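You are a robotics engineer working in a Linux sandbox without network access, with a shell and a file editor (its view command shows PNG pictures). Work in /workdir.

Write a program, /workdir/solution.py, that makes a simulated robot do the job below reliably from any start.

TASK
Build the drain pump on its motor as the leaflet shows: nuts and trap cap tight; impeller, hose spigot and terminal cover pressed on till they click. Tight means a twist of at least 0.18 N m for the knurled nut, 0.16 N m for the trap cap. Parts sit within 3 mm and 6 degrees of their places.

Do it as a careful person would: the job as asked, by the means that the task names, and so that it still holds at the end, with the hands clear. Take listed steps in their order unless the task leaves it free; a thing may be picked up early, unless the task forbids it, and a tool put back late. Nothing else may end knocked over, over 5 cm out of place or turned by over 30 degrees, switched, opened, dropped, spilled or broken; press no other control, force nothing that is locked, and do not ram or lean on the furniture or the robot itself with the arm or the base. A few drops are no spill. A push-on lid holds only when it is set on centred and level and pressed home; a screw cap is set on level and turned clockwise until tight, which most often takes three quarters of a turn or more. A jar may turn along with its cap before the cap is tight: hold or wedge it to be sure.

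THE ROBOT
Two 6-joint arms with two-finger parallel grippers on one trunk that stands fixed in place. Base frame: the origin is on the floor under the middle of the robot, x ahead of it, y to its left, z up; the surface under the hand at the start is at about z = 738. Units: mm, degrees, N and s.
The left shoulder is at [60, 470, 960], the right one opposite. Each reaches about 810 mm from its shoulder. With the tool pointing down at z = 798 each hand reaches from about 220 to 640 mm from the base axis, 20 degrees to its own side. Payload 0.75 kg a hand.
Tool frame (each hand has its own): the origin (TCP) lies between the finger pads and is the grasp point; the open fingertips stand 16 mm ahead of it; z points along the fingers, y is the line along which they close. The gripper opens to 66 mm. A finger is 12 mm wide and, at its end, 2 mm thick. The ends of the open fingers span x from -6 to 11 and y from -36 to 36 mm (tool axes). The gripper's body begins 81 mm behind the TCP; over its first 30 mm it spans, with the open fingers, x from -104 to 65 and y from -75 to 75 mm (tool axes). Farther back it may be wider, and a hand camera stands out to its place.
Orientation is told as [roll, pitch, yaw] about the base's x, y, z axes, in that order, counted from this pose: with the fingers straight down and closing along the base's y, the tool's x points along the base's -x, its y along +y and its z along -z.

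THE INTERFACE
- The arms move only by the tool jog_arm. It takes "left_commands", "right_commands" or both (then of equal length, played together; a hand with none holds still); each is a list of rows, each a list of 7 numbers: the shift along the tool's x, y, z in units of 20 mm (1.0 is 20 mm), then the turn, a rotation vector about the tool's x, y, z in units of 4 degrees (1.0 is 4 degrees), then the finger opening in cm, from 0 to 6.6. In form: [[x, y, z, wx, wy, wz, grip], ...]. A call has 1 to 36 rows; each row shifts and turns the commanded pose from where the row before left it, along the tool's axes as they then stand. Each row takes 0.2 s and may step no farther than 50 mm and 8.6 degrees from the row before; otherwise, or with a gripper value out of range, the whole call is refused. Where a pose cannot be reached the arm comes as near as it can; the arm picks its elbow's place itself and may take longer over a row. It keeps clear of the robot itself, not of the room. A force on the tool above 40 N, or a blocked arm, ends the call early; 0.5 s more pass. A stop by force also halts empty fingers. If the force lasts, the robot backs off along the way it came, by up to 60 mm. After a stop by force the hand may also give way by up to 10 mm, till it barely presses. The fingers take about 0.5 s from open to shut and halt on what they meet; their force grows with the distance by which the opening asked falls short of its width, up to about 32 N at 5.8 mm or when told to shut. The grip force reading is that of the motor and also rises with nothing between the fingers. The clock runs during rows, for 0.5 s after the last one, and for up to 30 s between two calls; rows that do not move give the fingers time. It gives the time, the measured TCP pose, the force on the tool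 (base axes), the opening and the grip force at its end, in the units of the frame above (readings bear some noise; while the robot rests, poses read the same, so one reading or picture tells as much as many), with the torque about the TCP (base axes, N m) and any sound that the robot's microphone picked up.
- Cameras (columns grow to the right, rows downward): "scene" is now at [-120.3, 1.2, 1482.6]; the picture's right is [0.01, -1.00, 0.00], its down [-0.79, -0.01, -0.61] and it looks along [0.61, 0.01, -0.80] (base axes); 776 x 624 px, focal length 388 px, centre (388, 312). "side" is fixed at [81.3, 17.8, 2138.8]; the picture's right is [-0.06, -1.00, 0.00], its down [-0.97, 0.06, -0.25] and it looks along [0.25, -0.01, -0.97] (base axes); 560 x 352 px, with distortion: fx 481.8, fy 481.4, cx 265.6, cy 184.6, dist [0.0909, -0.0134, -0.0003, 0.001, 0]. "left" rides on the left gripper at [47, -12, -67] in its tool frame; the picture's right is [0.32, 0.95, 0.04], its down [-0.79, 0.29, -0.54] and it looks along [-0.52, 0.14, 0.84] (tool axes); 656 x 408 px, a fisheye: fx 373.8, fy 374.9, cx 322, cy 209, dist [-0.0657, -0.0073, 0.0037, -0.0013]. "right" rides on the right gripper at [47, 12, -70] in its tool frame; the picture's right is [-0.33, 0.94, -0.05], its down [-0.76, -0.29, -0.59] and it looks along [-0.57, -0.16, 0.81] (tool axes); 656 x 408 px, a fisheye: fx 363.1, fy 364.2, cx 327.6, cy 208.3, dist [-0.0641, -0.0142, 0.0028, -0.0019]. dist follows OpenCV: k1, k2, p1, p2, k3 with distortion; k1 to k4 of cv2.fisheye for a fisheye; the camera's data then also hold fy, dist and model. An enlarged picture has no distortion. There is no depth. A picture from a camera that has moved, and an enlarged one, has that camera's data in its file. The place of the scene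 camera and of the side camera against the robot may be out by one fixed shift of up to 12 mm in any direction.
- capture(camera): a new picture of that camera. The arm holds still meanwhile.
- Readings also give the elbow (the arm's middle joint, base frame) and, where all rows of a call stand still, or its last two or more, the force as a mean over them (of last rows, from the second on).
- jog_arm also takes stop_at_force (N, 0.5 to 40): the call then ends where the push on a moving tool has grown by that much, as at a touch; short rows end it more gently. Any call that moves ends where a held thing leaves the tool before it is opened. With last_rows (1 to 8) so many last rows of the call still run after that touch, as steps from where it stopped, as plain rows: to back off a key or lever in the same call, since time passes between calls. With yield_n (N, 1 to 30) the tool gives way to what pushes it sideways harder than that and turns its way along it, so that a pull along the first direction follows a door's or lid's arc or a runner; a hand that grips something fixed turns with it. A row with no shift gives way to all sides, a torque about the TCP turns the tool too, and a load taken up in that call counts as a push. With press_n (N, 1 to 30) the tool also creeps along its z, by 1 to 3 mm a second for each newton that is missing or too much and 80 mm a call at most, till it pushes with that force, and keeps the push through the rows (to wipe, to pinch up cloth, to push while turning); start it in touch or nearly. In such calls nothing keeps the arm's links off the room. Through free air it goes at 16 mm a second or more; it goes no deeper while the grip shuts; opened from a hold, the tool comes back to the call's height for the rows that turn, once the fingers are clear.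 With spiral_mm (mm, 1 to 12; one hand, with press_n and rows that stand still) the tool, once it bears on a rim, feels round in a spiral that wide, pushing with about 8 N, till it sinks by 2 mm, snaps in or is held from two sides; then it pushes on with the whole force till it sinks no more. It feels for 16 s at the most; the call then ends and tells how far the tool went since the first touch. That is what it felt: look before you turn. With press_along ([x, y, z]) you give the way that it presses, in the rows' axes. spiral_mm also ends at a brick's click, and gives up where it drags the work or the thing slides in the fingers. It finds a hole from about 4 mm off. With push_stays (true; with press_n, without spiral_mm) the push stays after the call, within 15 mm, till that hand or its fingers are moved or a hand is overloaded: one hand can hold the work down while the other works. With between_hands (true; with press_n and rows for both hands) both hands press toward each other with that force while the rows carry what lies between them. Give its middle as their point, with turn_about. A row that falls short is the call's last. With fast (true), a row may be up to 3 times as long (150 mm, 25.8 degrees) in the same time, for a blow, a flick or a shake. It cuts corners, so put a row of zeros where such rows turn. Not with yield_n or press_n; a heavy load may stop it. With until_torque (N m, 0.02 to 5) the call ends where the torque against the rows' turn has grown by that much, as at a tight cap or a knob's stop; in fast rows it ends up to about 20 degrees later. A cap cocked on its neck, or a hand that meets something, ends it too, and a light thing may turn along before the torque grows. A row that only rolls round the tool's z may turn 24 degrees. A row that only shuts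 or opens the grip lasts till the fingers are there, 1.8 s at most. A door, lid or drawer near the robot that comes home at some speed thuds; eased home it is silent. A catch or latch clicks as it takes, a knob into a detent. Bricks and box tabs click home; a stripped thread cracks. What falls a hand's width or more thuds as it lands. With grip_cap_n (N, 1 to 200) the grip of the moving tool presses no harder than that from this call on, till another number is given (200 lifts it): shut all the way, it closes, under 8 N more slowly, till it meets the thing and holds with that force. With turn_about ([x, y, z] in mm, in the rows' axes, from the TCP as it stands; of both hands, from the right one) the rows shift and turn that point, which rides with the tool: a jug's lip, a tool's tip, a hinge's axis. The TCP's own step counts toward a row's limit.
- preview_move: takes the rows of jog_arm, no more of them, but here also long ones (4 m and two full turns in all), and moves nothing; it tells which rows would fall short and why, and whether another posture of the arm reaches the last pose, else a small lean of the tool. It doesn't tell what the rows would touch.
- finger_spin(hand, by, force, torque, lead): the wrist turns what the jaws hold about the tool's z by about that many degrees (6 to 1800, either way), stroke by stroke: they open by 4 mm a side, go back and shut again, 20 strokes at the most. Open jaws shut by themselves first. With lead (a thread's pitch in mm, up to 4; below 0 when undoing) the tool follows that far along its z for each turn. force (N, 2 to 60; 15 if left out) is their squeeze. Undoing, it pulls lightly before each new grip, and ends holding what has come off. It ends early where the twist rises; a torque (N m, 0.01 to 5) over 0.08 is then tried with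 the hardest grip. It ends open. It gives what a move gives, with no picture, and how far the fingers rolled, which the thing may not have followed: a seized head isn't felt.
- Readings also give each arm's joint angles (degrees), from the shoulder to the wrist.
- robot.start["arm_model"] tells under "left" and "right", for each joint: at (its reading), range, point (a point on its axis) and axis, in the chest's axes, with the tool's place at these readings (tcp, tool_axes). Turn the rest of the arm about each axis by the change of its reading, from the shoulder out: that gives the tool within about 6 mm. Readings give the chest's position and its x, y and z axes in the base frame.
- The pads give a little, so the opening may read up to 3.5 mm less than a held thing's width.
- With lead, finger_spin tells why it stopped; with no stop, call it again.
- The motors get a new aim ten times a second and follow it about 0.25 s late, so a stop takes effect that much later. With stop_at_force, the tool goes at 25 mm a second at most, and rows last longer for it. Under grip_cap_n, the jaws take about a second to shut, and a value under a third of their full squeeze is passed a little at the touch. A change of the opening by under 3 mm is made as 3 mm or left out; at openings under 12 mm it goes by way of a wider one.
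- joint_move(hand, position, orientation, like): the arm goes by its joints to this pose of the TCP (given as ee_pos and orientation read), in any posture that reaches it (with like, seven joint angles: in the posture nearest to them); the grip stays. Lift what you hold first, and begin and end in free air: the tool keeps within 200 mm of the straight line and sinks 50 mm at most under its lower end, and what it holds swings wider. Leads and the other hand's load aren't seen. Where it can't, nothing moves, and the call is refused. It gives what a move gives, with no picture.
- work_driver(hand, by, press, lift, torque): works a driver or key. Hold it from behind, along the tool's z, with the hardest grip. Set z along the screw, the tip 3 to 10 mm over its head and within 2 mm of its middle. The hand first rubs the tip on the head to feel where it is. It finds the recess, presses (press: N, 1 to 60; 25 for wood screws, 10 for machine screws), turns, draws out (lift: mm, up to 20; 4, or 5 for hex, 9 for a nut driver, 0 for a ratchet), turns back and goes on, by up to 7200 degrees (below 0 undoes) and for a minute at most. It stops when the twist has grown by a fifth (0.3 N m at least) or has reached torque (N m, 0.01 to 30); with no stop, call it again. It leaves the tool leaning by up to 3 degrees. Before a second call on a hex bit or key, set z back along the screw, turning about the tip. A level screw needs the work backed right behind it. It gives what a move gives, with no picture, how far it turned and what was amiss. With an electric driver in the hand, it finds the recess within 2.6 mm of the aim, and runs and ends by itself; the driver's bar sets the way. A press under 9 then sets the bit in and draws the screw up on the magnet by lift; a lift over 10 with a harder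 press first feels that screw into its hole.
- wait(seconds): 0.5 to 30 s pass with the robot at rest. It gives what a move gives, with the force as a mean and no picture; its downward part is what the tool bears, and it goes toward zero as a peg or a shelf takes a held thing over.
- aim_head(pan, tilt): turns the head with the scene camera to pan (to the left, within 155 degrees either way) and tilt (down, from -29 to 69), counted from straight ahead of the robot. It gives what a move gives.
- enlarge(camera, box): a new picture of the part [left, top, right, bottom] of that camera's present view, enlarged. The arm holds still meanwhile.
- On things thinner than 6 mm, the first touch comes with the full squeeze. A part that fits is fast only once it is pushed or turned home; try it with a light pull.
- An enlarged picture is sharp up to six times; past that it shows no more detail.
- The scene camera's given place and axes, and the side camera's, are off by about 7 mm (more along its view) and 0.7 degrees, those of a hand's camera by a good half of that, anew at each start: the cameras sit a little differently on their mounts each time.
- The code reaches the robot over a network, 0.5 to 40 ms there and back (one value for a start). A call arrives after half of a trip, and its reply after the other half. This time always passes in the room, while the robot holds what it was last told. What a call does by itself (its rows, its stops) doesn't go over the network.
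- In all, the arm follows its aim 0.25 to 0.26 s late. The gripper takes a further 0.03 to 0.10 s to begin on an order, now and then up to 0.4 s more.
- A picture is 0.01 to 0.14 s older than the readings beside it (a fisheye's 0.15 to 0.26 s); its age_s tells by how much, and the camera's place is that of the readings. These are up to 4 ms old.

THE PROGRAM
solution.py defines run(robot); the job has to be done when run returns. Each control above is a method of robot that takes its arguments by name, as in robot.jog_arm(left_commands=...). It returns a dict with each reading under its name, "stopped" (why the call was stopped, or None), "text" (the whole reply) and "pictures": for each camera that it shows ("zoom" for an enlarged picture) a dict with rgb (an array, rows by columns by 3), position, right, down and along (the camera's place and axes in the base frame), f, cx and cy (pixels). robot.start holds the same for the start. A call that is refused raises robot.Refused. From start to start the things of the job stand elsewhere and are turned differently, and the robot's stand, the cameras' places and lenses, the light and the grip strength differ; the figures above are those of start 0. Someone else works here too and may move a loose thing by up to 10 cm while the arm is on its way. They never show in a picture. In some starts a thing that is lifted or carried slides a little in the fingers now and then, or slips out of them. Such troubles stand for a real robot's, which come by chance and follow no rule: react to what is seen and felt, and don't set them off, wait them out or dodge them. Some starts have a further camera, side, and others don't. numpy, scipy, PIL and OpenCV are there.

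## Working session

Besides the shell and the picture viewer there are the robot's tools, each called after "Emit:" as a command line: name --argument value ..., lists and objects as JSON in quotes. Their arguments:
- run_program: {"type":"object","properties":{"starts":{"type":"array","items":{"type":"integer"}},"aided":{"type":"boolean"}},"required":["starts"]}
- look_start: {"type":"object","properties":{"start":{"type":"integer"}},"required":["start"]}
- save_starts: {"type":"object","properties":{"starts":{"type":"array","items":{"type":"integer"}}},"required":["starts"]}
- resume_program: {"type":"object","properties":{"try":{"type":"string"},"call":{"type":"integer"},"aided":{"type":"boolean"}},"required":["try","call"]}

Start 0 reads:
t: 0.0
left_ee_pos: [281.4, 71.0, 1062.5]
left_orientation: [0.8, 0.5, 0.0]
left_wrist_force: [-0.5, 0.3, 0.6]
left_torque: [0.02, -0.01, 0.01]
left_width: 65.9
left_finger_force: 0.0
left_joint angles: [61.0, 21.0, 0.0, 60.7, 0.1, 99.2, 60.9]
left_elbow: [139.1, 328.1, 1219.0]
right_ee_pos: [361.7, -209.8, 1058.5]
right_orientation: [-0.5, 0.5, 0.2]
right_wrist_force: [0.0, -0.8, 0.8]
right_torque: [0.03, -0.02, -0.01]
right_width: 65.9
right_finger_force: 0.0
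right_joint angles: [40.8, 8.1, 0.0, 80.1, 0.0, 92.6, 40.6]
right_elbow: [137.2, -404.0, 1249.1]
chest position: [-0.1, 0.2, 960.0]
chest axes: [[1.0, 0.0002, 0.0], [-0.0002, 1.0, 0.0], [0.0, 0.0, 1.0]]
head pan, tilt: [0.8, 52.7]
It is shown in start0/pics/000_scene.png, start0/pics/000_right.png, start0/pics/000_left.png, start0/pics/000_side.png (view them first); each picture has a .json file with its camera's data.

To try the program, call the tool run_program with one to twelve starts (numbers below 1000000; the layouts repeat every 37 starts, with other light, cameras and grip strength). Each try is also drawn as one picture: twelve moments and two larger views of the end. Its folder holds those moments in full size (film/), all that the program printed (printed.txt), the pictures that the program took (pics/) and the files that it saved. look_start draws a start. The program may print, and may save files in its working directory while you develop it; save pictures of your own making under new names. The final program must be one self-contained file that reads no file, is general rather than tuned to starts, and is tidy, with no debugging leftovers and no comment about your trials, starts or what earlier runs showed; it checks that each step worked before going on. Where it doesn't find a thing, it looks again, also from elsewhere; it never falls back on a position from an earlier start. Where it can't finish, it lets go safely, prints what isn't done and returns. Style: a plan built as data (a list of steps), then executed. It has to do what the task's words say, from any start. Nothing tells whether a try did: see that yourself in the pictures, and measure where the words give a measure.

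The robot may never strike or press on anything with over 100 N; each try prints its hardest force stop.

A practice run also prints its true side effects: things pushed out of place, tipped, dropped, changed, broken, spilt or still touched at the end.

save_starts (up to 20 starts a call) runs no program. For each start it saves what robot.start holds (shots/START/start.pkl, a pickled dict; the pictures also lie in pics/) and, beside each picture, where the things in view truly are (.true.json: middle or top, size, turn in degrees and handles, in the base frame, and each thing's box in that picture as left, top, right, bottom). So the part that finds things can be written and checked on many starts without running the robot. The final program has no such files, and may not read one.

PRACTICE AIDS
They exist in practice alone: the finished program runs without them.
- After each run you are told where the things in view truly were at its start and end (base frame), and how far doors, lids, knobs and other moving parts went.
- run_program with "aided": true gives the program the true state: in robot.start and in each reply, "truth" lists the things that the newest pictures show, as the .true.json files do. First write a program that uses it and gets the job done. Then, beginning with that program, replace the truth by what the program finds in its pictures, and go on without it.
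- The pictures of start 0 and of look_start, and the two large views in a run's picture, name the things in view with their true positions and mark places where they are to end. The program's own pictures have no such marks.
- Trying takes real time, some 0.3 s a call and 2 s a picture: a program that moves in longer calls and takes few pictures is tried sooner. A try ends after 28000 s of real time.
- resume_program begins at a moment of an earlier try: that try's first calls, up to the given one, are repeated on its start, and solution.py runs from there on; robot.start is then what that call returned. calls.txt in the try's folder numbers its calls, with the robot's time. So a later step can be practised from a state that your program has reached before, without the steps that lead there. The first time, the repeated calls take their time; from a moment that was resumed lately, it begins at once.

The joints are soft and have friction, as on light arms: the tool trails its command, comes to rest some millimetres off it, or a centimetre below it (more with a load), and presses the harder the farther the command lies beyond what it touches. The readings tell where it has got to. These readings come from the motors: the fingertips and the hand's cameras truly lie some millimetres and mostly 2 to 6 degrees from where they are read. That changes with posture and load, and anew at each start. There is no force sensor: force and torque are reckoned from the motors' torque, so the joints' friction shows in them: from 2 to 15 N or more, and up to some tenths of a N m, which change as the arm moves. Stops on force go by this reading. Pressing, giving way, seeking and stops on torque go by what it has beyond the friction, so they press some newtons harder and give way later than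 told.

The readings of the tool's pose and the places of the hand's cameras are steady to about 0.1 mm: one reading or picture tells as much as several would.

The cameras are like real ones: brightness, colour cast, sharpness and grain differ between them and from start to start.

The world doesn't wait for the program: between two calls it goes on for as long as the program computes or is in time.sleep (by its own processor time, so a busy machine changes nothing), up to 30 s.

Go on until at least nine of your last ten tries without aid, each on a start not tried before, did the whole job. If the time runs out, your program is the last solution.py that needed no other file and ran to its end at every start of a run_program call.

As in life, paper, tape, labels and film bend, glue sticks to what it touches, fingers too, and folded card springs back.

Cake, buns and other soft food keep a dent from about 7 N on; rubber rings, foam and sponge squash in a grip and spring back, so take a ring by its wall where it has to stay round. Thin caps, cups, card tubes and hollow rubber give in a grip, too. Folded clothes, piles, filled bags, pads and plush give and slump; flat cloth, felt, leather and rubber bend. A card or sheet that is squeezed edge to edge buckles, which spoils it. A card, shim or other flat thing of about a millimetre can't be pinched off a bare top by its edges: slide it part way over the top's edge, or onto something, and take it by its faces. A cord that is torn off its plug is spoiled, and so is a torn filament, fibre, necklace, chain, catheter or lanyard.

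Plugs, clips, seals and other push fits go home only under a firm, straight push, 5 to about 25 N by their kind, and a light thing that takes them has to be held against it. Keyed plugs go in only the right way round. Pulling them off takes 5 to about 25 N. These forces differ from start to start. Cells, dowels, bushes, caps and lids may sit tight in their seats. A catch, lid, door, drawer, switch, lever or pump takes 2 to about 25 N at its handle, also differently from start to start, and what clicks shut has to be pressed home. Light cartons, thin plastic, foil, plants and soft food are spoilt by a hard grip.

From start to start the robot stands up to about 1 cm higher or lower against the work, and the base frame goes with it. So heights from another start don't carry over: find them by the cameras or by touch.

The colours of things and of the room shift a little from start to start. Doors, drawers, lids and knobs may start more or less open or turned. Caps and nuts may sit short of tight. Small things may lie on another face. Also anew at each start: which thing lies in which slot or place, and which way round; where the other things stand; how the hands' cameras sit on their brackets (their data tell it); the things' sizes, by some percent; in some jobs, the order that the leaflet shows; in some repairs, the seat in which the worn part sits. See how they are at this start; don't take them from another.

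```bash
cd /workdir && ls -laR . | head -50 && cat start0/pics/*.json; nproc; free -g; python3 -c "import cv2, scipy, numpy; print(cv2.__version__, scipy.__version__, numpy.__version__)"
```

```text
.:
total 16
drwxr-xr-x  4 agent agent 4096 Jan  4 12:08 .
drwxr-xr-x 22 root  root  4096 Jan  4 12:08 ..
drwxr-xr-x  2 agent agent 4096 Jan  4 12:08 pics
drwxr-xr-x  3 agent agent 4096 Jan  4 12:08 start0

./pics:
total 8
drwxr-xr-x 2 agent agent 4096 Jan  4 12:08 .
drwxr-xr-x 4 agent agent 4096 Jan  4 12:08 ..

./start0:
total 12
drwxr-xr-x 3 agent agent 4096 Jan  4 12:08 .
drwxr-xr-x 4 agent agent 4096 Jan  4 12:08 ..
drwxr-xr-x 2 agent agent 4096 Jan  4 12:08 pics

./start0/pics:
total 1804
drwxr-xr-x 2 agent agent   4096 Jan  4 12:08 .
drwxr-xr-x 3 agent agent   4096 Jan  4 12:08 ..
-rw-r--r-- 1 agent agent    274 Jan  1  1970 000_left.json
-rw-r--r-- 1 agent agent 390899 Jan  1  1970 000_left.png
-rw-r--r-- 1 agent agent    275 Jan  1  1970 000_right.json
-rw-r--r-- 1 agent agent 432967 Jan  1  1970 000_right.png
-rw-r--r-- 1 agent agent    194 Jan  1  1970 000_scene.json
-rw-r--r-- 1 agent agent 644403 Jan  1  1970 000_scene.png
-rw-r--r-- 1 agent agent    273 Jan  1  1970 000_side.json
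-rw-r--r-- 1 agent agent 346645 Jan  1  1970 000_side.png
{"position": [234.3, 57.3, 1129.7], "right": [-0.3205, 0.9469, -0.0227], "down": [0.7966, 0.2824, 0.5345], "along": [0.5125, 0.1533, -0.8449], "f": 373.8, "cx": 322.0, "cy": 209.0, "fy": 374.9, "dist": [-0.0657, -0.0073, 0.0037, -0.0013], "model": "fisheye", "age_s": 0.185}{"position": [314.9, -196.3, 1128.9], "right": [0.3258, 0.9448, 0.0367], "down": [0.7613, -0.2851, 0.5824], "along": [0.5607, -0.1618, -0.812], "f": 363.1, "cx": 327.6, "cy": 208.3, "fy": 364.2, "dist": [-0.0641, -0.0142, 0.0028, -0.0019], "model": "fisheye", "age_s": 0.195}{"position": [-120.3, 1.2, 1482.6], "right": [0.0145, -0.9999, 0.0], "down": [-0.7949, -0.0115, -0.6066], "along": [0.6066, 0.0088, -0.795], "f": 388.2, "cx": 388.0, "cy": 312.0, "age_s": 0.022}{"position": [81.3, 17.8, 2138.8], "right": [-0.0585, -0.9983, 0.0], "down": [-0.9672, 0.0567, -0.2477], "along": [0.2473, -0.0145, -0.9688], "f": 481.8, "cx": 265.6, "cy": 184.6, "fy": 481.4, "dist": [0.0909, -0.0134, -0.0003, 0.001, 0], "model": "radial", "age_s": 0.025}2
               total        used        free      shared  buff/cache   available
Mem:               3           0           3           0           0           3
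Swap:              0           0           0
4.12.0 1.16.1 2.3.5
```

View /workdir/start0/pics/000_scene.png

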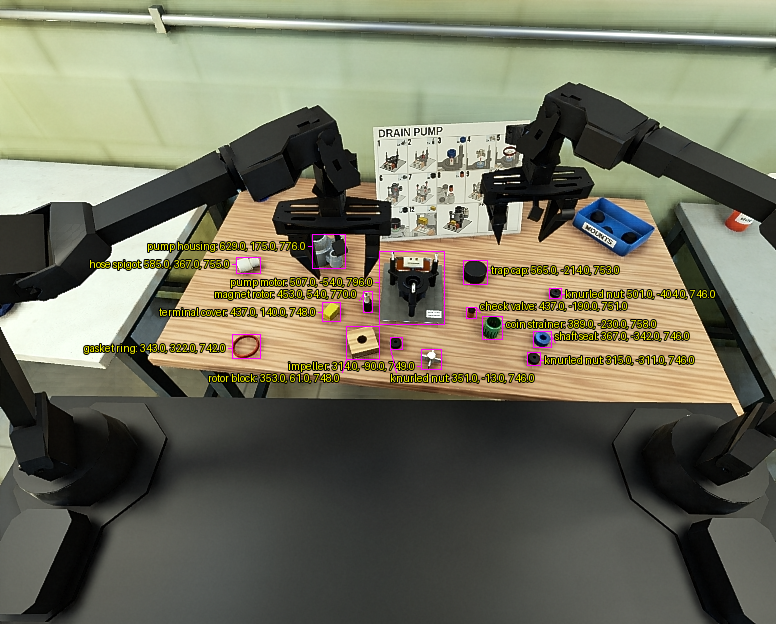

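View /workdir/start0/pics/000_right.png

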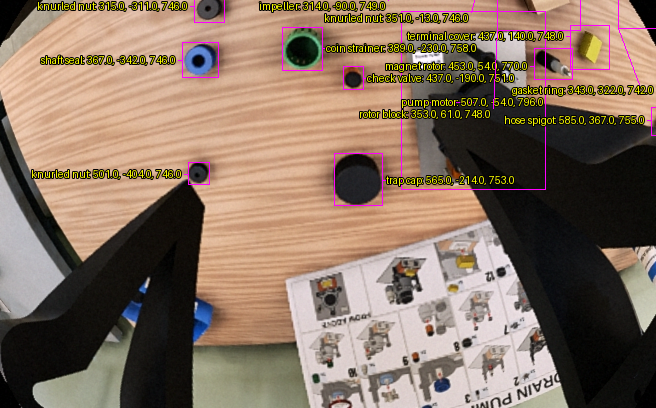

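View /workdir/start0/pics/000_left.png

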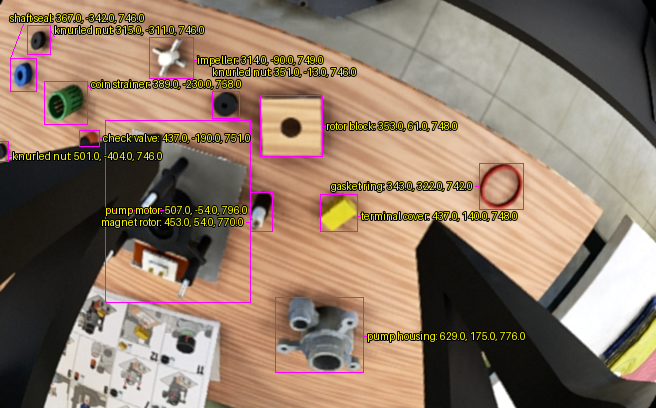

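View /workdir/start0/pics/000_side.png

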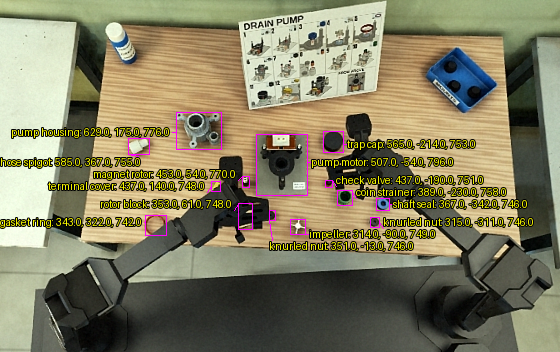

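Emit:
save_starts --starts '[0,1,2,3,4,5,6,7,8,9,10,11,12,13,14,15,16,17,18,19]'

```text
shots/0: start.pkl, pics/000_scene.true.json, pics/000_right.true.json, pics/000_left.true.json, pics/000_side.true.json
shots/1: start.pkl, pics/000_scene.true.json, pics/000_right.true.json, pics/000_left.true.json, pics/000_side.true.json
shots/2: start.pkl, pics/000_scene.true.json, pics/000_right.true.json, pics/000_left.true.json, pics/000_side.true.json
shots/3: start.pkl, pics/000_scene.true.json, pics/000_right.true.json, pics/000_left.true.json, pics/000_side.true.json
shots/4: start.pkl, pics/000_scene.true.json, pics/000_right.true.json, pics/000_left.true.json, pics/000_side.true.json
shots/5: start.pkl, pics/000_scene.true.json, pics/000_right.true.json, pics/000_left.true.json, pics/000_side.true.json
shots/6: start.pkl, pics/000_scene.true.json, pics/000_right.true.json, pics/000_left.true.json, pics/000_side.true.json
shots/7: start.pkl, pics/000_scene.true.json, pics/000_right.true.json, pics/000_left.true.json, pics/000_side.true.json
shots/8: start.pkl, pics/000_scene.true.json, pics/000_right.true.json, pics/000_left.true.json, pics/000_side.true.json
shots/9: start.pkl, pics/000_scene.true.json, pics/000_right.true.json, pics/000_left.true.json, pics/000_side.true.json
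shots/10: start.pkl, pics/000_scene.true.json, pics/000_right.true.json, pics/000_left.true.json, pics/000_side.true.json
shots/11: start.pkl, pics/000_scene.true.json, pics/000_right.true.json, pics/000_left.true.json, pics/000_side.true.json
shots/12: start.pkl, pics/000_scene.true.json, pics/000_right.true.json, pics/000_left.true.json, pics/000_side.true.json
shots/13: start.pkl, pics/000_scene.true.json, pics/000_right.true.json, pics/000_left.true.json, pics/000_side.true.json
shots/14: start.pkl, pics/000_scene.true.json, pics/000_right.true.json, pics/000_left.true.json, pics/000_side.true.json
shots/15: start.pkl, pics/000_scene.true.json, pics/000_right.true.json, pics/000_left.true.json, pics/000_side.true.json
shots/16: start.pkl, pics/000_scene.true.json, pics/000_right.true.json, pics/000_left.true.json, pics/000_side.true.json
shots/17: start.pkl, pics/000_scene.true.json, pics/000_right.true.json, pics/000_left.true.json, pics/000_side.true.json
shots/18: start.pkl, pics/000_scene.true.json, pics/000_right.true.json, pics/000_left.true.json, pics/000_side.true.json
shots/19: start.pkl, pics/000_scene.true.json, pics/000_right.true.json, pics/000_left.true.json, pics/000_side.true.json
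```

```bash
cd /workdir && ls -R shots | head -40; cat shots/0/pics/*scene.true.json; python3 -c "
import pickle
d=pickle.load(open('shots/0/start.pkl','rb'))
for k,v in d.items():
    if k!='pictures': print(k,':',v)
for k,v in d['pictures'].items(): print(k,{a:b for a,b in v.items() if a!='rgb'})
"; pip list 2>/dev/null; which gcc g++ cc
```

```text
shots:
0
1
10
11
12
13
14
15
16
17
18
19
2
3
4
5
6
7
8
9

shots/0:
pics
start.pkl

shots/0/pics:
000_left.json
000_left.png
000_left.true.json
000_right.json
000_right.png
000_right.true.json
000_scene.json
000_scene.png
000_scene.true.json
000_side.json
000_side.png
000_side.true.json

{"time_s": 0.0, "things": [{"name": "pump motor", "centre": [507.0, -54.0, 796.0], "size": [152.0, 188.0, 117.0], "yaw": 87.0, "tilt": 0, "foot_top_z": [738.0, 855.0], "box": [379, 251, 444, 324]}, {"name": "magnet rotor", "centre": [453.0, 54.0, 770.0], "size": [20.0, 20.0, 65.0], "yaw": 55.0, "tilt": 0, "foot_top_z": [738.0, 803.0], "box": [363, 291, 372, 312]}, {"name": "shaft seal", "centre": [367.0, -342.0, 746.0], "corners": [[381.0, -350.0, 738.0], [375.0, -328.0, 738.0], [353.0, -334.0, 738.0], [359.0, -355.0, 738.0]], "top_z": 753.0, "box": [533, 331, 551, 347]}, {"name": "gasket ring", "centre": [343.0, 322.0, 742.0], "corners": [[369.0, 308.0, 738.0], [357.0, 347.0, 738.0], [318.0, 336.0, 738.0], [329.0, 296.0, 738.0]], "top_z": 746.0, "box": [232, 334, 260, 358]}, {"name": "pump housing", "centre": [629.0, 175.0, 776.0], "size": [133.0, 117.0, 77.0], "yaw": -157.0, "tilt": 0, "foot_top_z": [738.0, 815.0], "box": [312, 234, 345, 268]}, {"name": "check valve", "centre": [437.0, -190.0, 751.0], "size": [18.0, 18.0, 26.0], "yaw": 127.0, "tilt": 0, "foot_top_z": [738.0, 764.0], "box": [466, 307, 476, 318]}, {"name": "coin strainer",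 "centre": [389.0, -230.0, 758.0], "size": [38.0, 38.0, 41.0], "yaw": 20.0, "tilt": 0, "foot_top_z": [738.0, 778.0], "box": [482, 316, 502, 339]}, {"name": "impeller", "centre": [314.0, -90.0, 749.0], "size": [45.0, 45.0, 22.0], "yaw": 75.0, "tilt": 0, "foot_top_z": [738.0, 760.0], "box": [421, 349, 441, 369]}, {"name": "knurled nut", "centre": [501.0, -404.0, 746.0], "size": [25.0, 25.0, 16.0], "yaw": -140.0, "tilt": 0, "foot_top_z": [738.0, 754.0], "box": [549, 288, 561, 298]}, {"name": "knurled nut", "centre": [351.0, -13.0, 746.0], "size": [25.0, 25.0, 16.0], "yaw": 32.0, "tilt": 0, "foot_top_z": [738.0, 754.0], "box": [390, 337, 402, 349]}, {"name": "knurled nut", "centre": [315.0, -311.0, 746.0], "size": [25.0, 25.0, 16.0], "yaw": -152.0, "tilt": 0, "foot_top_z": [738.0, 754.0], "box": [527, 352, 540, 365]}, {"name": "hose spigot", "centre": [585.0, 367.0, 755.0], "size": [33.0, 33.0, 53.0], "yaw": -65.0, "tilt": 90, "foot_top_z": [738.0, 771.0], "box": [236, 257, 260, 273]}, {"name": "trap cap", "centre": [565.0, -214.0, 753.0], "size": [57.0, 57.0, 29.0], "yaw": -40.0, "tilt": 0, "foot_top_z": [738.0, 767.0], "box": [463, 260, 487, 284]}, {"name": "terminal cover", "centre": [437.0, 140.0, 748.0], "size": [37.0, 23.0, 20.0], "yaw": -31.0, "tilt": 0, "foot_top_z": [738.0, 758.0], "box": [322, 302, 340, 321]}, {"name": "rotor block", "centre": [353.0, 61.0, 748.0], "size": [61.0, 61.0, 20.0], "yaw": -73.0, "tilt": 0, "foot_top_z": [738.0, 758.0], "box": [346, 326, 379, 359]}]}stopped : None
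text : t: 0.0
left_ee_pos: [281.4, 71.0, 1062.5]
left_orientation: [0.8, 0.5, 0.0]
left_wrist_force: [-0.5, 0.3, 0.6]
left_torque: [0.02, -0.01, 0.01]
left_width: 65.9
left_finger_force: 0.0
left_joint angles: [61.0, 21.0, 0.0, 60.7, 0.1, 99.2, 60.9]
left_elbow: [139.1, 328.1, 1219.0]
right_ee_pos: [361.7, -209.8, 1058.5]
right_orientation: [-0.5, 0.5, 0.2]
right_wrist_force: [0.0, -0.8, 0.8]
right_torque: [0.03, -0.02, -0.01]
right_width: 65.9
right_finger_force: 0.0
right_joint angles: [40.8, 8.1, 0.0, 80.1, 0.0, 92.6, 40.6]
right_elbow: [137.2, -404.0, 1249.1]
chest position: [-0.1, 0.2, 960.0]
chest axes: [[1.0, 0.0002, 0.0], [-0.0002, 1.0, 0.0], [0.0, 0.0, 1.0]]
head pan, tilt: [0.8, 52.7]
t : 0.0
left_ee_pos : [281.4, 71.0, 1062.5]
left_orientation : [0.8, 0.5, 0.0]
left_wrist_force : [-0.5, 0.3, 0.6]
left_torque : [0.02, -0.01, 0.01]
left_width : 65.9
left_finger_force : 0.0
left_joint angles : [61.0, 21.0, 0.0, 60.7, 0.1, 99.2, 60.9]
left_elbow : [139.1, 328.1, 1219.0]
right_ee_pos : [361.7, -209.8, 1058.5]
right_orientation : [-0.5, 0.5, 0.2]
right_wrist_force : [0.0, -0.8, 0.8]
right_torque : [0.03, -0.02, -0.01]
right_width : 65.9
right_finger_force : 0.0
right_joint angles : [40.8, 8.1, 0.0, 80.1, 0.0, 92.6, 40.6]
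right_elbow : [137.2, -404.0, 1249.1]
chest position : [-0.1, 0.2, 960.0]
chest axes : [[1.0, 0.0002, 0.0], [-0.0002, 1.0, 0.0], [0.0, 0.0, 1.0]]
head pan, tilt : [0.8, 52.7]
arm_model : {'left': {'at': [60.95, 20.96, 0.0, 60.73, 0.11, 99.23, 60.91], 'range': [[-175.0, 175.0], [-104.0, 70.0], [0.0, 0.0], [2.0, 178.0], [-175.0, 175.0], [-105.0, 126.0], [-175.0, 175.0]], 'point': [[60.0, 470.0, -48.0], [60.0, 470.0, 0.0], [60.0, 470.0, 0.0], [139.1, 327.6, 258.8], [235.2, 154.6, 287.7], [283.2, 68.1, 302.2], [282.2, 69.4, 197.5]], 'axis': [[0.0, 0.0, -1.0], [0.8742, 0.4855, 0.0], [0.0, 0.0, 0.0], [0.8742, 0.4855, 0.0], [-0.4804, 0.865, -0.1445], [0.8743, 0.4853, -0.0019], [0.0095, -0.0132, 0.9999]], 'slides': [False, False, False, False, False, False, False], 'tcp': [281.4, 70.7, 102.5], 'tool_axes': [[-1.0, 0.0002, 0.0087], [0.0003, 0.9999, 0.0132], [-0.0087, 0.0132, -0.9999]]}, 'right': {'at': [40.77, 8.1, 0.0, 80.06, 0.0, 92.57, 40.59], 'range': [[-175.0, 175.0], [-104.0, 70.0], [0.0, 0.0], [2.0, 178.0], [-175.0, 175.0], [-105.0, 126.0], [-175.0, 175.0]], 'point': [[60.0, -470.0, -48.1], [60.0, -470.0, 0.0], [60.0, -470.0, 0.0], [136.6, -403.9, 288.6], [288.0, -273.3, 295.0], [363.7, -208.1, 298.3], [362.7, -209.0, 193.5]], 'axis': [[0.0, 0.0, 1.0], [-0.6531, 0.7573, 0.0], [0.0, 0.0, 0.0], [-0.6531, 0.7573, 0.0], [0.7569, 0.6527, 0.0321], [-0.6531, 0.7573, 0.0], [-0.0096, -0.0084, -0.9999]], 'slides': [False, False, False, False, False, False, False], 'tcp': [361.9, -209.7, 98.5], 'tool_axes': [[-1.0, -0.0024, 0.0089], [-0.0025, 1.0, -0.0083], [-0.0088, -0.0084, -0.9999]]}}
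scene {'position': array([-1.2030e+02,  1.2000e+00,  1.4826e+03]), 'right': array([ 0.0145, -0.9999,  0.    ]), 'down': array([-0.7949, -0.0115, -0.6066]), 'along': array([ 0.6066,  0.0088, -0.795 ]), 'f': 388.2, 'cx': 388.0, 'cy': 312.0, 'age_s': 0.022}
right {'position': array([ 314.9, -196.3, 1128.9]), 'right': array([0.3258, 0.9448, 0.0367]), 'down': array([ 0.7613, -0.2851,  0.5824]), 'along': array([ 0.5607, -0.1618, -0.812 ]), 'f': 363.1, 'cx': 327.6, 'cy': 208.3, 'fy': 364.2, 'dist': array([-0.0641, -0.0142,  0.0028, -0.0019]), 'model': 'fisheye', 'age_s': 0.195}
left {'position': array([ 234.3,   57.3, 1129.7]), 'right': array([-0.3205,  0.9469, -0.0227]), 'down': array([0.7966, 0.2824, 0.5345]), 'along': array([ 0.5125,  0.1533, -0.8449]), 'f': 373.8, 'cx': 322.0, 'cy': 209.0, 'fy': 374.9, 'dist': array([-0.0657, -0.0073,  0.0037, -0.0013]), 'model': 'fisheye', 'age_s': 0.185}
side {'position': array([  81.3,   17.8, 2138.8]), 'right': array([-0.0585, -0.9983,  0.    ]), 'down': array([-0.9672,  0.0567, -0.2477]), 'along': array([ 0.2473, -0.0145, -0.9688]), 'f': 481.8, 'cx': 265.6, 'cy': 184.6, 'fy': 481.4, 'dist': array([ 0.0909, -0.0134, -0.0003,  0.001 ,  0.    ]), 'model': 'radial', 'age_s': 0.025}which: no gcc in (/usr/local/sbin:/usr/local/bin:/usr/sbin:/usr/bin:/sbin:/bin)
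which: no g++ in (/usr/local/sbin:/usr/local/bin:/usr/sbin:/usr/bin:/sbin:/bin)
which: no cc in (/usr/local/sbin:/usr/local/bin:/usr/sbin:/usr/bin:/sbin:/bin)
```

```bash
cd /workdir && python3 --version; python3 - <<'E'
import pkgutil
print(sorted(m.name for m in pkgutil.iter_modules() if not m.name.startswith('_') and 'site-packages' in str(getattr(m.module_finder,'path','')) or 'dist-packages' in str(getattr(m.module_finder,'path',''))))
E
cat > solution.py <<'E'
import numpy as np, pickle
from PIL import Image
def run(robot):
    r = robot.joint_move(hand='left', position=[300,380,1050], orientation=[0,0,0]); print(r['text'])
    r = robot.joint_move(hand='right', position=[300,-380,1050], orientation=[0,0,0]); print(r['text'])
    r = robot.capture(camera='scene'); print(r['text'], r.keys())
    print(robot.start['truth'])
    for i,b in enumerate([[365,110,535,245],[370,120,450,185],[440,120,530,185],[370,175,450,245],[440,175,530,245],[360,240,470,330],[290,220,370,290]]):
        r = robot.enlarge(camera='scene', box=b)
        print({a:b for a,b in r['pictures']['zoom'].items() if a!='rgb'}, r['pictures']['zoom']['rgb'].shape, r['text'])
E
```

```text
Python 3.13.15
['OpenGL', 'PIL', 'absl', 'etils', 'fsspec', 'glfw', 'importlib_resources', 'mujoco', 'numpy', 'scipy', 'typing_extensions', 'zipp']
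```

Emit:
run_program --starts '[0]' --aided true

```text
start 0: the program ran to its end; ended at 3 s after 10 calls; force stops 0; side effects: none; picture: runs/002_start0/film.png
truly, at the start (base frame, mm): pump motor middle [507.0, -54.0, 796.0], turned 87.0 degrees; magnet rotor middle [453.0, 54.0, 770.0], turned 55.0 degrees; shaft seal middle [367.0, -342.0, 746.0]; gasket ring middle [343.0, 322.0, 742.0]; pump housing middle [629.0, 175.0, 776.0], turned -157.0 degrees; check valve middle [437.0, -190.0, 751.0], turned 127.0 degrees; coin strainer middle [389.0, -230.0, 758.0], turned 20.0 degrees; impeller middle [314.0, -90.0, 749.0], turned 75.0 degrees; knurled nut middle [501.0, -404.0, 746.0], turned -140.0 degrees; knurled nut middle [351.0, -13.0, 746.0], turned 32.0 degrees; knurled nut middle [315.0, -311.0, 746.0], turned -152.0 degrees; hose spigot middle [585.0, 367.0, 755.0], turned -65.0 degrees; trap cap middle [565.0, -214.0, 753.0], turned -40.0 degrees; terminal cover middle [437.0, 140.0, 748.0], turned -31.0 degrees; rotor block middle [353.0, 61.0, 748.0], turned -73.0 degrees
truly, at the end (base frame, mm): pump motor middle [507.0, -54.0, 796.0], turned 87.0 degrees; magnet rotor middle [453.0, 54.0, 770.0], turned 55.0 degrees; shaft seal middle [367.0, -342.0, 746.0]; gasket ring middle [343.0, 322.0, 742.0]; pump housing middle [629.0, 175.0, 776.0], turned -157.0 degrees; check valve middle [437.0, -190.0, 751.0], turned 127.0 degrees; coin strainer middle [389.0, -230.0, 758.0], turned 20.0 degrees; impeller middle [314.0, -90.0, 749.0], turned 75.0 degrees; knurled nut middle [501.0, -404.0, 746.0], turned -140.0 degrees; knurled nut middle [351.0, -13.0, 746.0], turned 32.0 degrees; knurled nut middle [315.0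, -311.0, 746.0], turned -152.0 degrees; hose spigot middle [585.0, 367.0, 755.0], turned -65.0 degrees; trap cap middle [565.0, -214.0, 753.0], turned -40.0 degrees; terminal cover middle [437.0, 140.0, 748.0], turned -31.0 degrees; rotor block middle [353.0, 61.0, 748.0], turned -73.0 degrees
ilt': 0, 'foot_top_z': [738.0, 767.0]}, {'name': 'terminal cover', 'centre': [437.0, 140.0, 748.0], 'size': [37.0, 23.0, 20.0], 'yaw': -31.0, 'tilt': 0, 'foot_top_z': [738.0, 758.0]}, {'name': 'rotor block', 'centre': [353.0, 61.0, 748.0], 'size': [61.0, 61.0, 20.0], 'yaw': -73.0, 'tilt': 0, 'foot_top_z': [738.0, 758.0]}]
{'position': array([-1.2030e+02,  1.3000e+00,  1.4826e+03]), 'right': array([ 0.0142, -0.9999,  0.    ]), 'down': array([-0.7949, -0.0113, -0.6066]), 'along': array([ 0.6066,  0.0086, -0.795 ]), 'f': 1772.1, 'cx': 105.0, 'cy': 926.0, 'age_s': 0.037} (624, 776, 3) 4.56 times; it has an f, cx and cy of its own
{'position': array([-1.2030e+02,  1.3000e+00,  1.4826e+03]), 'right': array([ 0.0142, -0.9999,  0.    ]), 'down': array([-0.7949, -0.0113, -0.6066]), 'along': array([ 0.6066,  0.0086, -0.795 ]), 'f': 3727.0, 'cx': 176.8, 'cy': 1843.2, 'age_s': 0.044} (624, 776, 3) 9.60 times; it has an f, cx and cy of its own
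{'position': array([-1.2030e+02,  1.3000e+00,  1.4826e+03]), 'right': array([ 0.0142, -0.9999,  0.    ]), 'down': array([-0.7949, -0.0113, -0.6066]), 'along': array([ 0.6066,  0.0086, -0.795 ]), 'f': 3347.4, 'cx': -448.4, 'cy': 1687.2, 'age_s': 0.038} (624, 776, 3) 8.62 times; it has an f, cx and cy of its own
{'position': array([-1.2030e+02,  1.3000e+00,  1.4826e+03]), 'right': array([ 0.0142, -0.9999,  0.    ]), 'down': array([-0.7949, -0.0113, -0.6066]), 'along': array([ 0.6066,  0.0086, -0.795 ]), 'f': 3460.8, 'cx': 191.9, 'cy': 1221.3, 'age_s': 0.034} (624, 776, 3) 8.91 times; it has an f, cx and cy of its own
{'position': array([-1.2030e+02,  1.3000e+00,  1.4826e+03]), 'right': array([ 0.0142, -0.9999,  0.    ]), 'down': array([-0.7949, -0.0113, -0.6066]), 'along': array([ 0.6066,  0.0086, -0.795 ]), 'f': 3347.4, 'cx': -448.4, 'cy': 1191.5, 'age_s': 0.018} (624, 776, 3) 8.62 times; it has an f, cx and cy of its own
{'position': array([-1.2030e+02,  1.3000e+00,  1.4826e+03]), 'right': array([ 0.0142, -0.9999,  0.    ]), 'down': array([-0.7949, -0.0113, -0.6066]), 'along': array([ 0.6066,  0.0086, -0.795 ]), 'f': 2691.7, 'cx': 200.8, 'cy': 499.2, 'age_s': 0.025} (624, 776, 3) 6.93 times; it has an f, cx and cy of its own
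{'position': array([-1.2030e+02,  1.3000e+00,  1.4826e+03]), 'right': array([ 0.0142, -0.9999,  0.    ]), 'down': array([-0.7949, -0.0113, -0.6066]), 'along': array([ 0.6066,  0.0086, -0.795 ]), 'f': 3460.8, 'cx': 905.0, 'cy': 820.1, 'age_s': 0.022} (624, 776, 3) 8.91 times; it has an f, cx and cy of its own
```

```bash
cd /workdir && ls -R runs/002_start0; cat runs/002_start0/calls.txt; head -50 runs/002_start0/printed.txt | cut -c1-300
```

```text
runs/002_start0:
calls.txt
film
film.png
pics
printed.txt
solution.py

runs/002_start0/film:
00_0s.png
01_0s.png
02_0s.png
03_3s.png
04_3s.png
05_3s.png
06_3s.png
07_3s.png
08_3s.png
09_3s.png
10_3s.png
11_3s.png

runs/002_start0/pics:
000_left.json
000_left.png
000_right.json
000_right.png
000_scene.json
000_scene.png
000_side.json
000_side.png
003_scene.json
003_scene.png
004_zoom.json
004_zoom.png
005_zoom.json
005_zoom.png
006_zoom.json
006_zoom.png
007_zoom.json
007_zoom.png
008_zoom.json
008_zoom.png
009_zoom.json
009_zoom.png
010_zoom.json
010_zoom.png
1 1.8 s joint_move
2 3.1 s joint_move
3 3.1 s capture
4 3.2 s enlarge
5 3.2 s enlarge
6 3.3 s enlarge
7 3.3 s enlarge
8 3.4 s enlarge
9 3.4 s enlarge
10 3.4 s enlarge
t: 1.8
left_ee_pos: [301.7, 378.7, 1044.9]
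left_orientation: [0.4, 1.2, -0.1]
left_wrist_force: [8.3, -4.0, 6.4]
left_torque: [0.19, 0.23, 0.04]
left_width: 65.9
left_finger_force: 0.1
left_joint angles: [20.7, -18.1, 0.0, 111.7, 0.0, 87.7, 20.5]
left_elbow: [25.9, 483.1, 1264.0]
right_ee_pos: [361.8, -210.0, 1058.5]
right_orientation: [-0.6, 0.4, 0.2]
right_wrist_force: [-0.3, -0.6, -0.2]
right_torque: [0.07, 0.0, 0.01]
right_width: 65.9
right_finger_force: 0.1
right_joint angles: [40.8, 8.1, 0.0, 80.1, -0.2, 92.6, 40.6]
right_elbow: [137.2, -404.0, 1249.1]
chest position: [-0.1, 0.2, 960.0]
chest axes: [[1.0, 0.0001, 0.0], [-0.0001, 1.0, 0.0], [0.0, 0.0, 1.0]]
head pan, tilt: [0.8, 52.7]
t: 3.1
left_ee_pos: [301.4, 379.1, 1044.7]
left_orientation: [0.4, 1.2, -0.1]
left_wrist_force: [9.8, -4.6, 5.0]
left_torque: [0.19, 0.25, -0.01]
left_width: 65.9
left_finger_force: 0.0
left_joint angles: [20.6, -18.2, 0.0, 111.8, 0.1, 87.6, 20.5]
left_elbow: [25.1, 483.2, 1264.0]
right_ee_pos: [301.8, -378.5, 1045.4]
right_orientation: [-0.5, 1.3, 0.0]
right_wrist_force: [9.1, 4.5, 4.1]
right_torque: [-0.18, 0.28, -0.04]
right_width: 65.9
right_finger_force: 0.1
right_joint angles: [20.7, -18.0, 0.0, 111.6, 0.0, 87.8, 20.6]
right_elbow: [25.8, -483.0, 1263.9]
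chest position: [-0.1, 0.2, 960.0]
chest axes: [[1.0, -0.0001, 0.0], [0.0001, 1.0, 0.0], [0.0, 0.0, 1.0]]
head pan, tilt: [0.8, 52.7]
taken dict_keys(['stopped', 'text', 'taken', 'truth', 'pictures'])
[{'name': 'pump motor', 'centre': [507.0, -54.0, 796.0], 'size': [152.0, 188.0, 117.0], 'yaw': 87.0, 'tilt': 0, 'foot_top_z': [738.0, 855.0]}, {'name': 'magnet rotor', 'centre': [453.0, 54.0, 770.0], 'size': [20.0, 20.0, 65.0], 'yaw': 55.0, 'tilt': 0, 'foot_top_z': [738.0, 803.0]}, {'name': 'shaft s
{'position': array([-1.2030e+02,  1.3000e+00,  1.4826e+03]), 'right': array([ 0.0142, -0.9999,  0.    ]), 'down': array([-0.7949, -0.0113, -0.6066]), 'along': array([ 0.6066,  0.0086, -0.795 ]), 'f': 1772.1, 'cx': 105.0, 'cy': 926.0, 'age_s': 0.037} (624, 776, 3) 4.56 times; it has an f, cx and cy o
{'position': array([-1.2030e+02,  1.3000e+00,  1.4826e+03]), 'right': array([ 0.0142, -0.9999,  0.    ]), 'down': array([-0.7949, -0.0113, -0.6066]), 'along': array([ 0.6066,  0.0086, -0.795 ]), 'f': 3727.0, 'cx': 176.8, 'cy': 1843.2, 'age_s': 0.044} (624, 776, 3) 9.60 times; it has an f, cx and cy 
{'position': array([-1.2030e+02,  1.3000e+00,  1.4826e+03]), 'right': array([ 0.0142, -0.9999,  0.    ]), 'down': array([-0.7949, -0.0113, -0.6066]), 'along': array([ 0.6066,  0.0086, -0.795 ]), 'f': 3347.4, 'cx': -448.4, 'cy': 1687.2, 'age_s': 0.038} (624, 776, 3) 8.62 times; it has an f, cx and cy
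{'position': array([-1.2030e+02,  1.3000e+00,  1.4826e+03]), 'right': array([ 0.0142, -0.9999,  0.    ]), 'down': array([-0.7949, -0.0113, -0.6066]), 'along': array([ 0.6066,  0.0086, -0.795 ]), 'f': 3460.8, 'cx': 191.9, 'cy': 1221.3, 'age_s': 0.034} (624, 776, 3) 8.91 times; it has an f, cx and cy 
{'position': array([-1.2030e+02,  1.3000e+00,  1.4826e+03]), 'right': array([ 0.0142, -0.9999,  0.    ]), 'down': array([-0.7949, -0.0113, -0.6066]), 'along': array([ 0.6066,  0.0086, -0.795 ]), 'f': 3347.4, 'cx': -448.4, 'cy': 1191.5, 'age_s': 0.018} (624, 776, 3) 8.62 times; it has an f, cx and cy
{'position': array([-1.2030e+02,  1.3000e+00,  1.4826e+03]), 'right': array([ 0.0142, -0.9999,  0.    ]), 'down': array([-0.7949, -0.0113, -0.6066]), 'along': array([ 0.6066,  0.0086, -0.795 ]), 'f': 2691.7, 'cx': 200.8, 'cy': 499.2, 'age_s': 0.025} (624, 776, 3) 6.93 times; it has an f, cx and cy o
{'position': array([-1.2030e+02,  1.3000e+00,  1.4826e+03]), 'right': array([ 0.0142, -0.9999,  0.    ]), 'down': array([-0.7949, -0.0113, -0.6066]), 'along': array([ 0.6066,  0.0086, -0.795 ]), 'f': 3460.8, 'cx': 905.0, 'cy': 820.1, 'age_s': 0.022} (624, 776, 3) 8.91 times; it has an f, cx and cy o
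```

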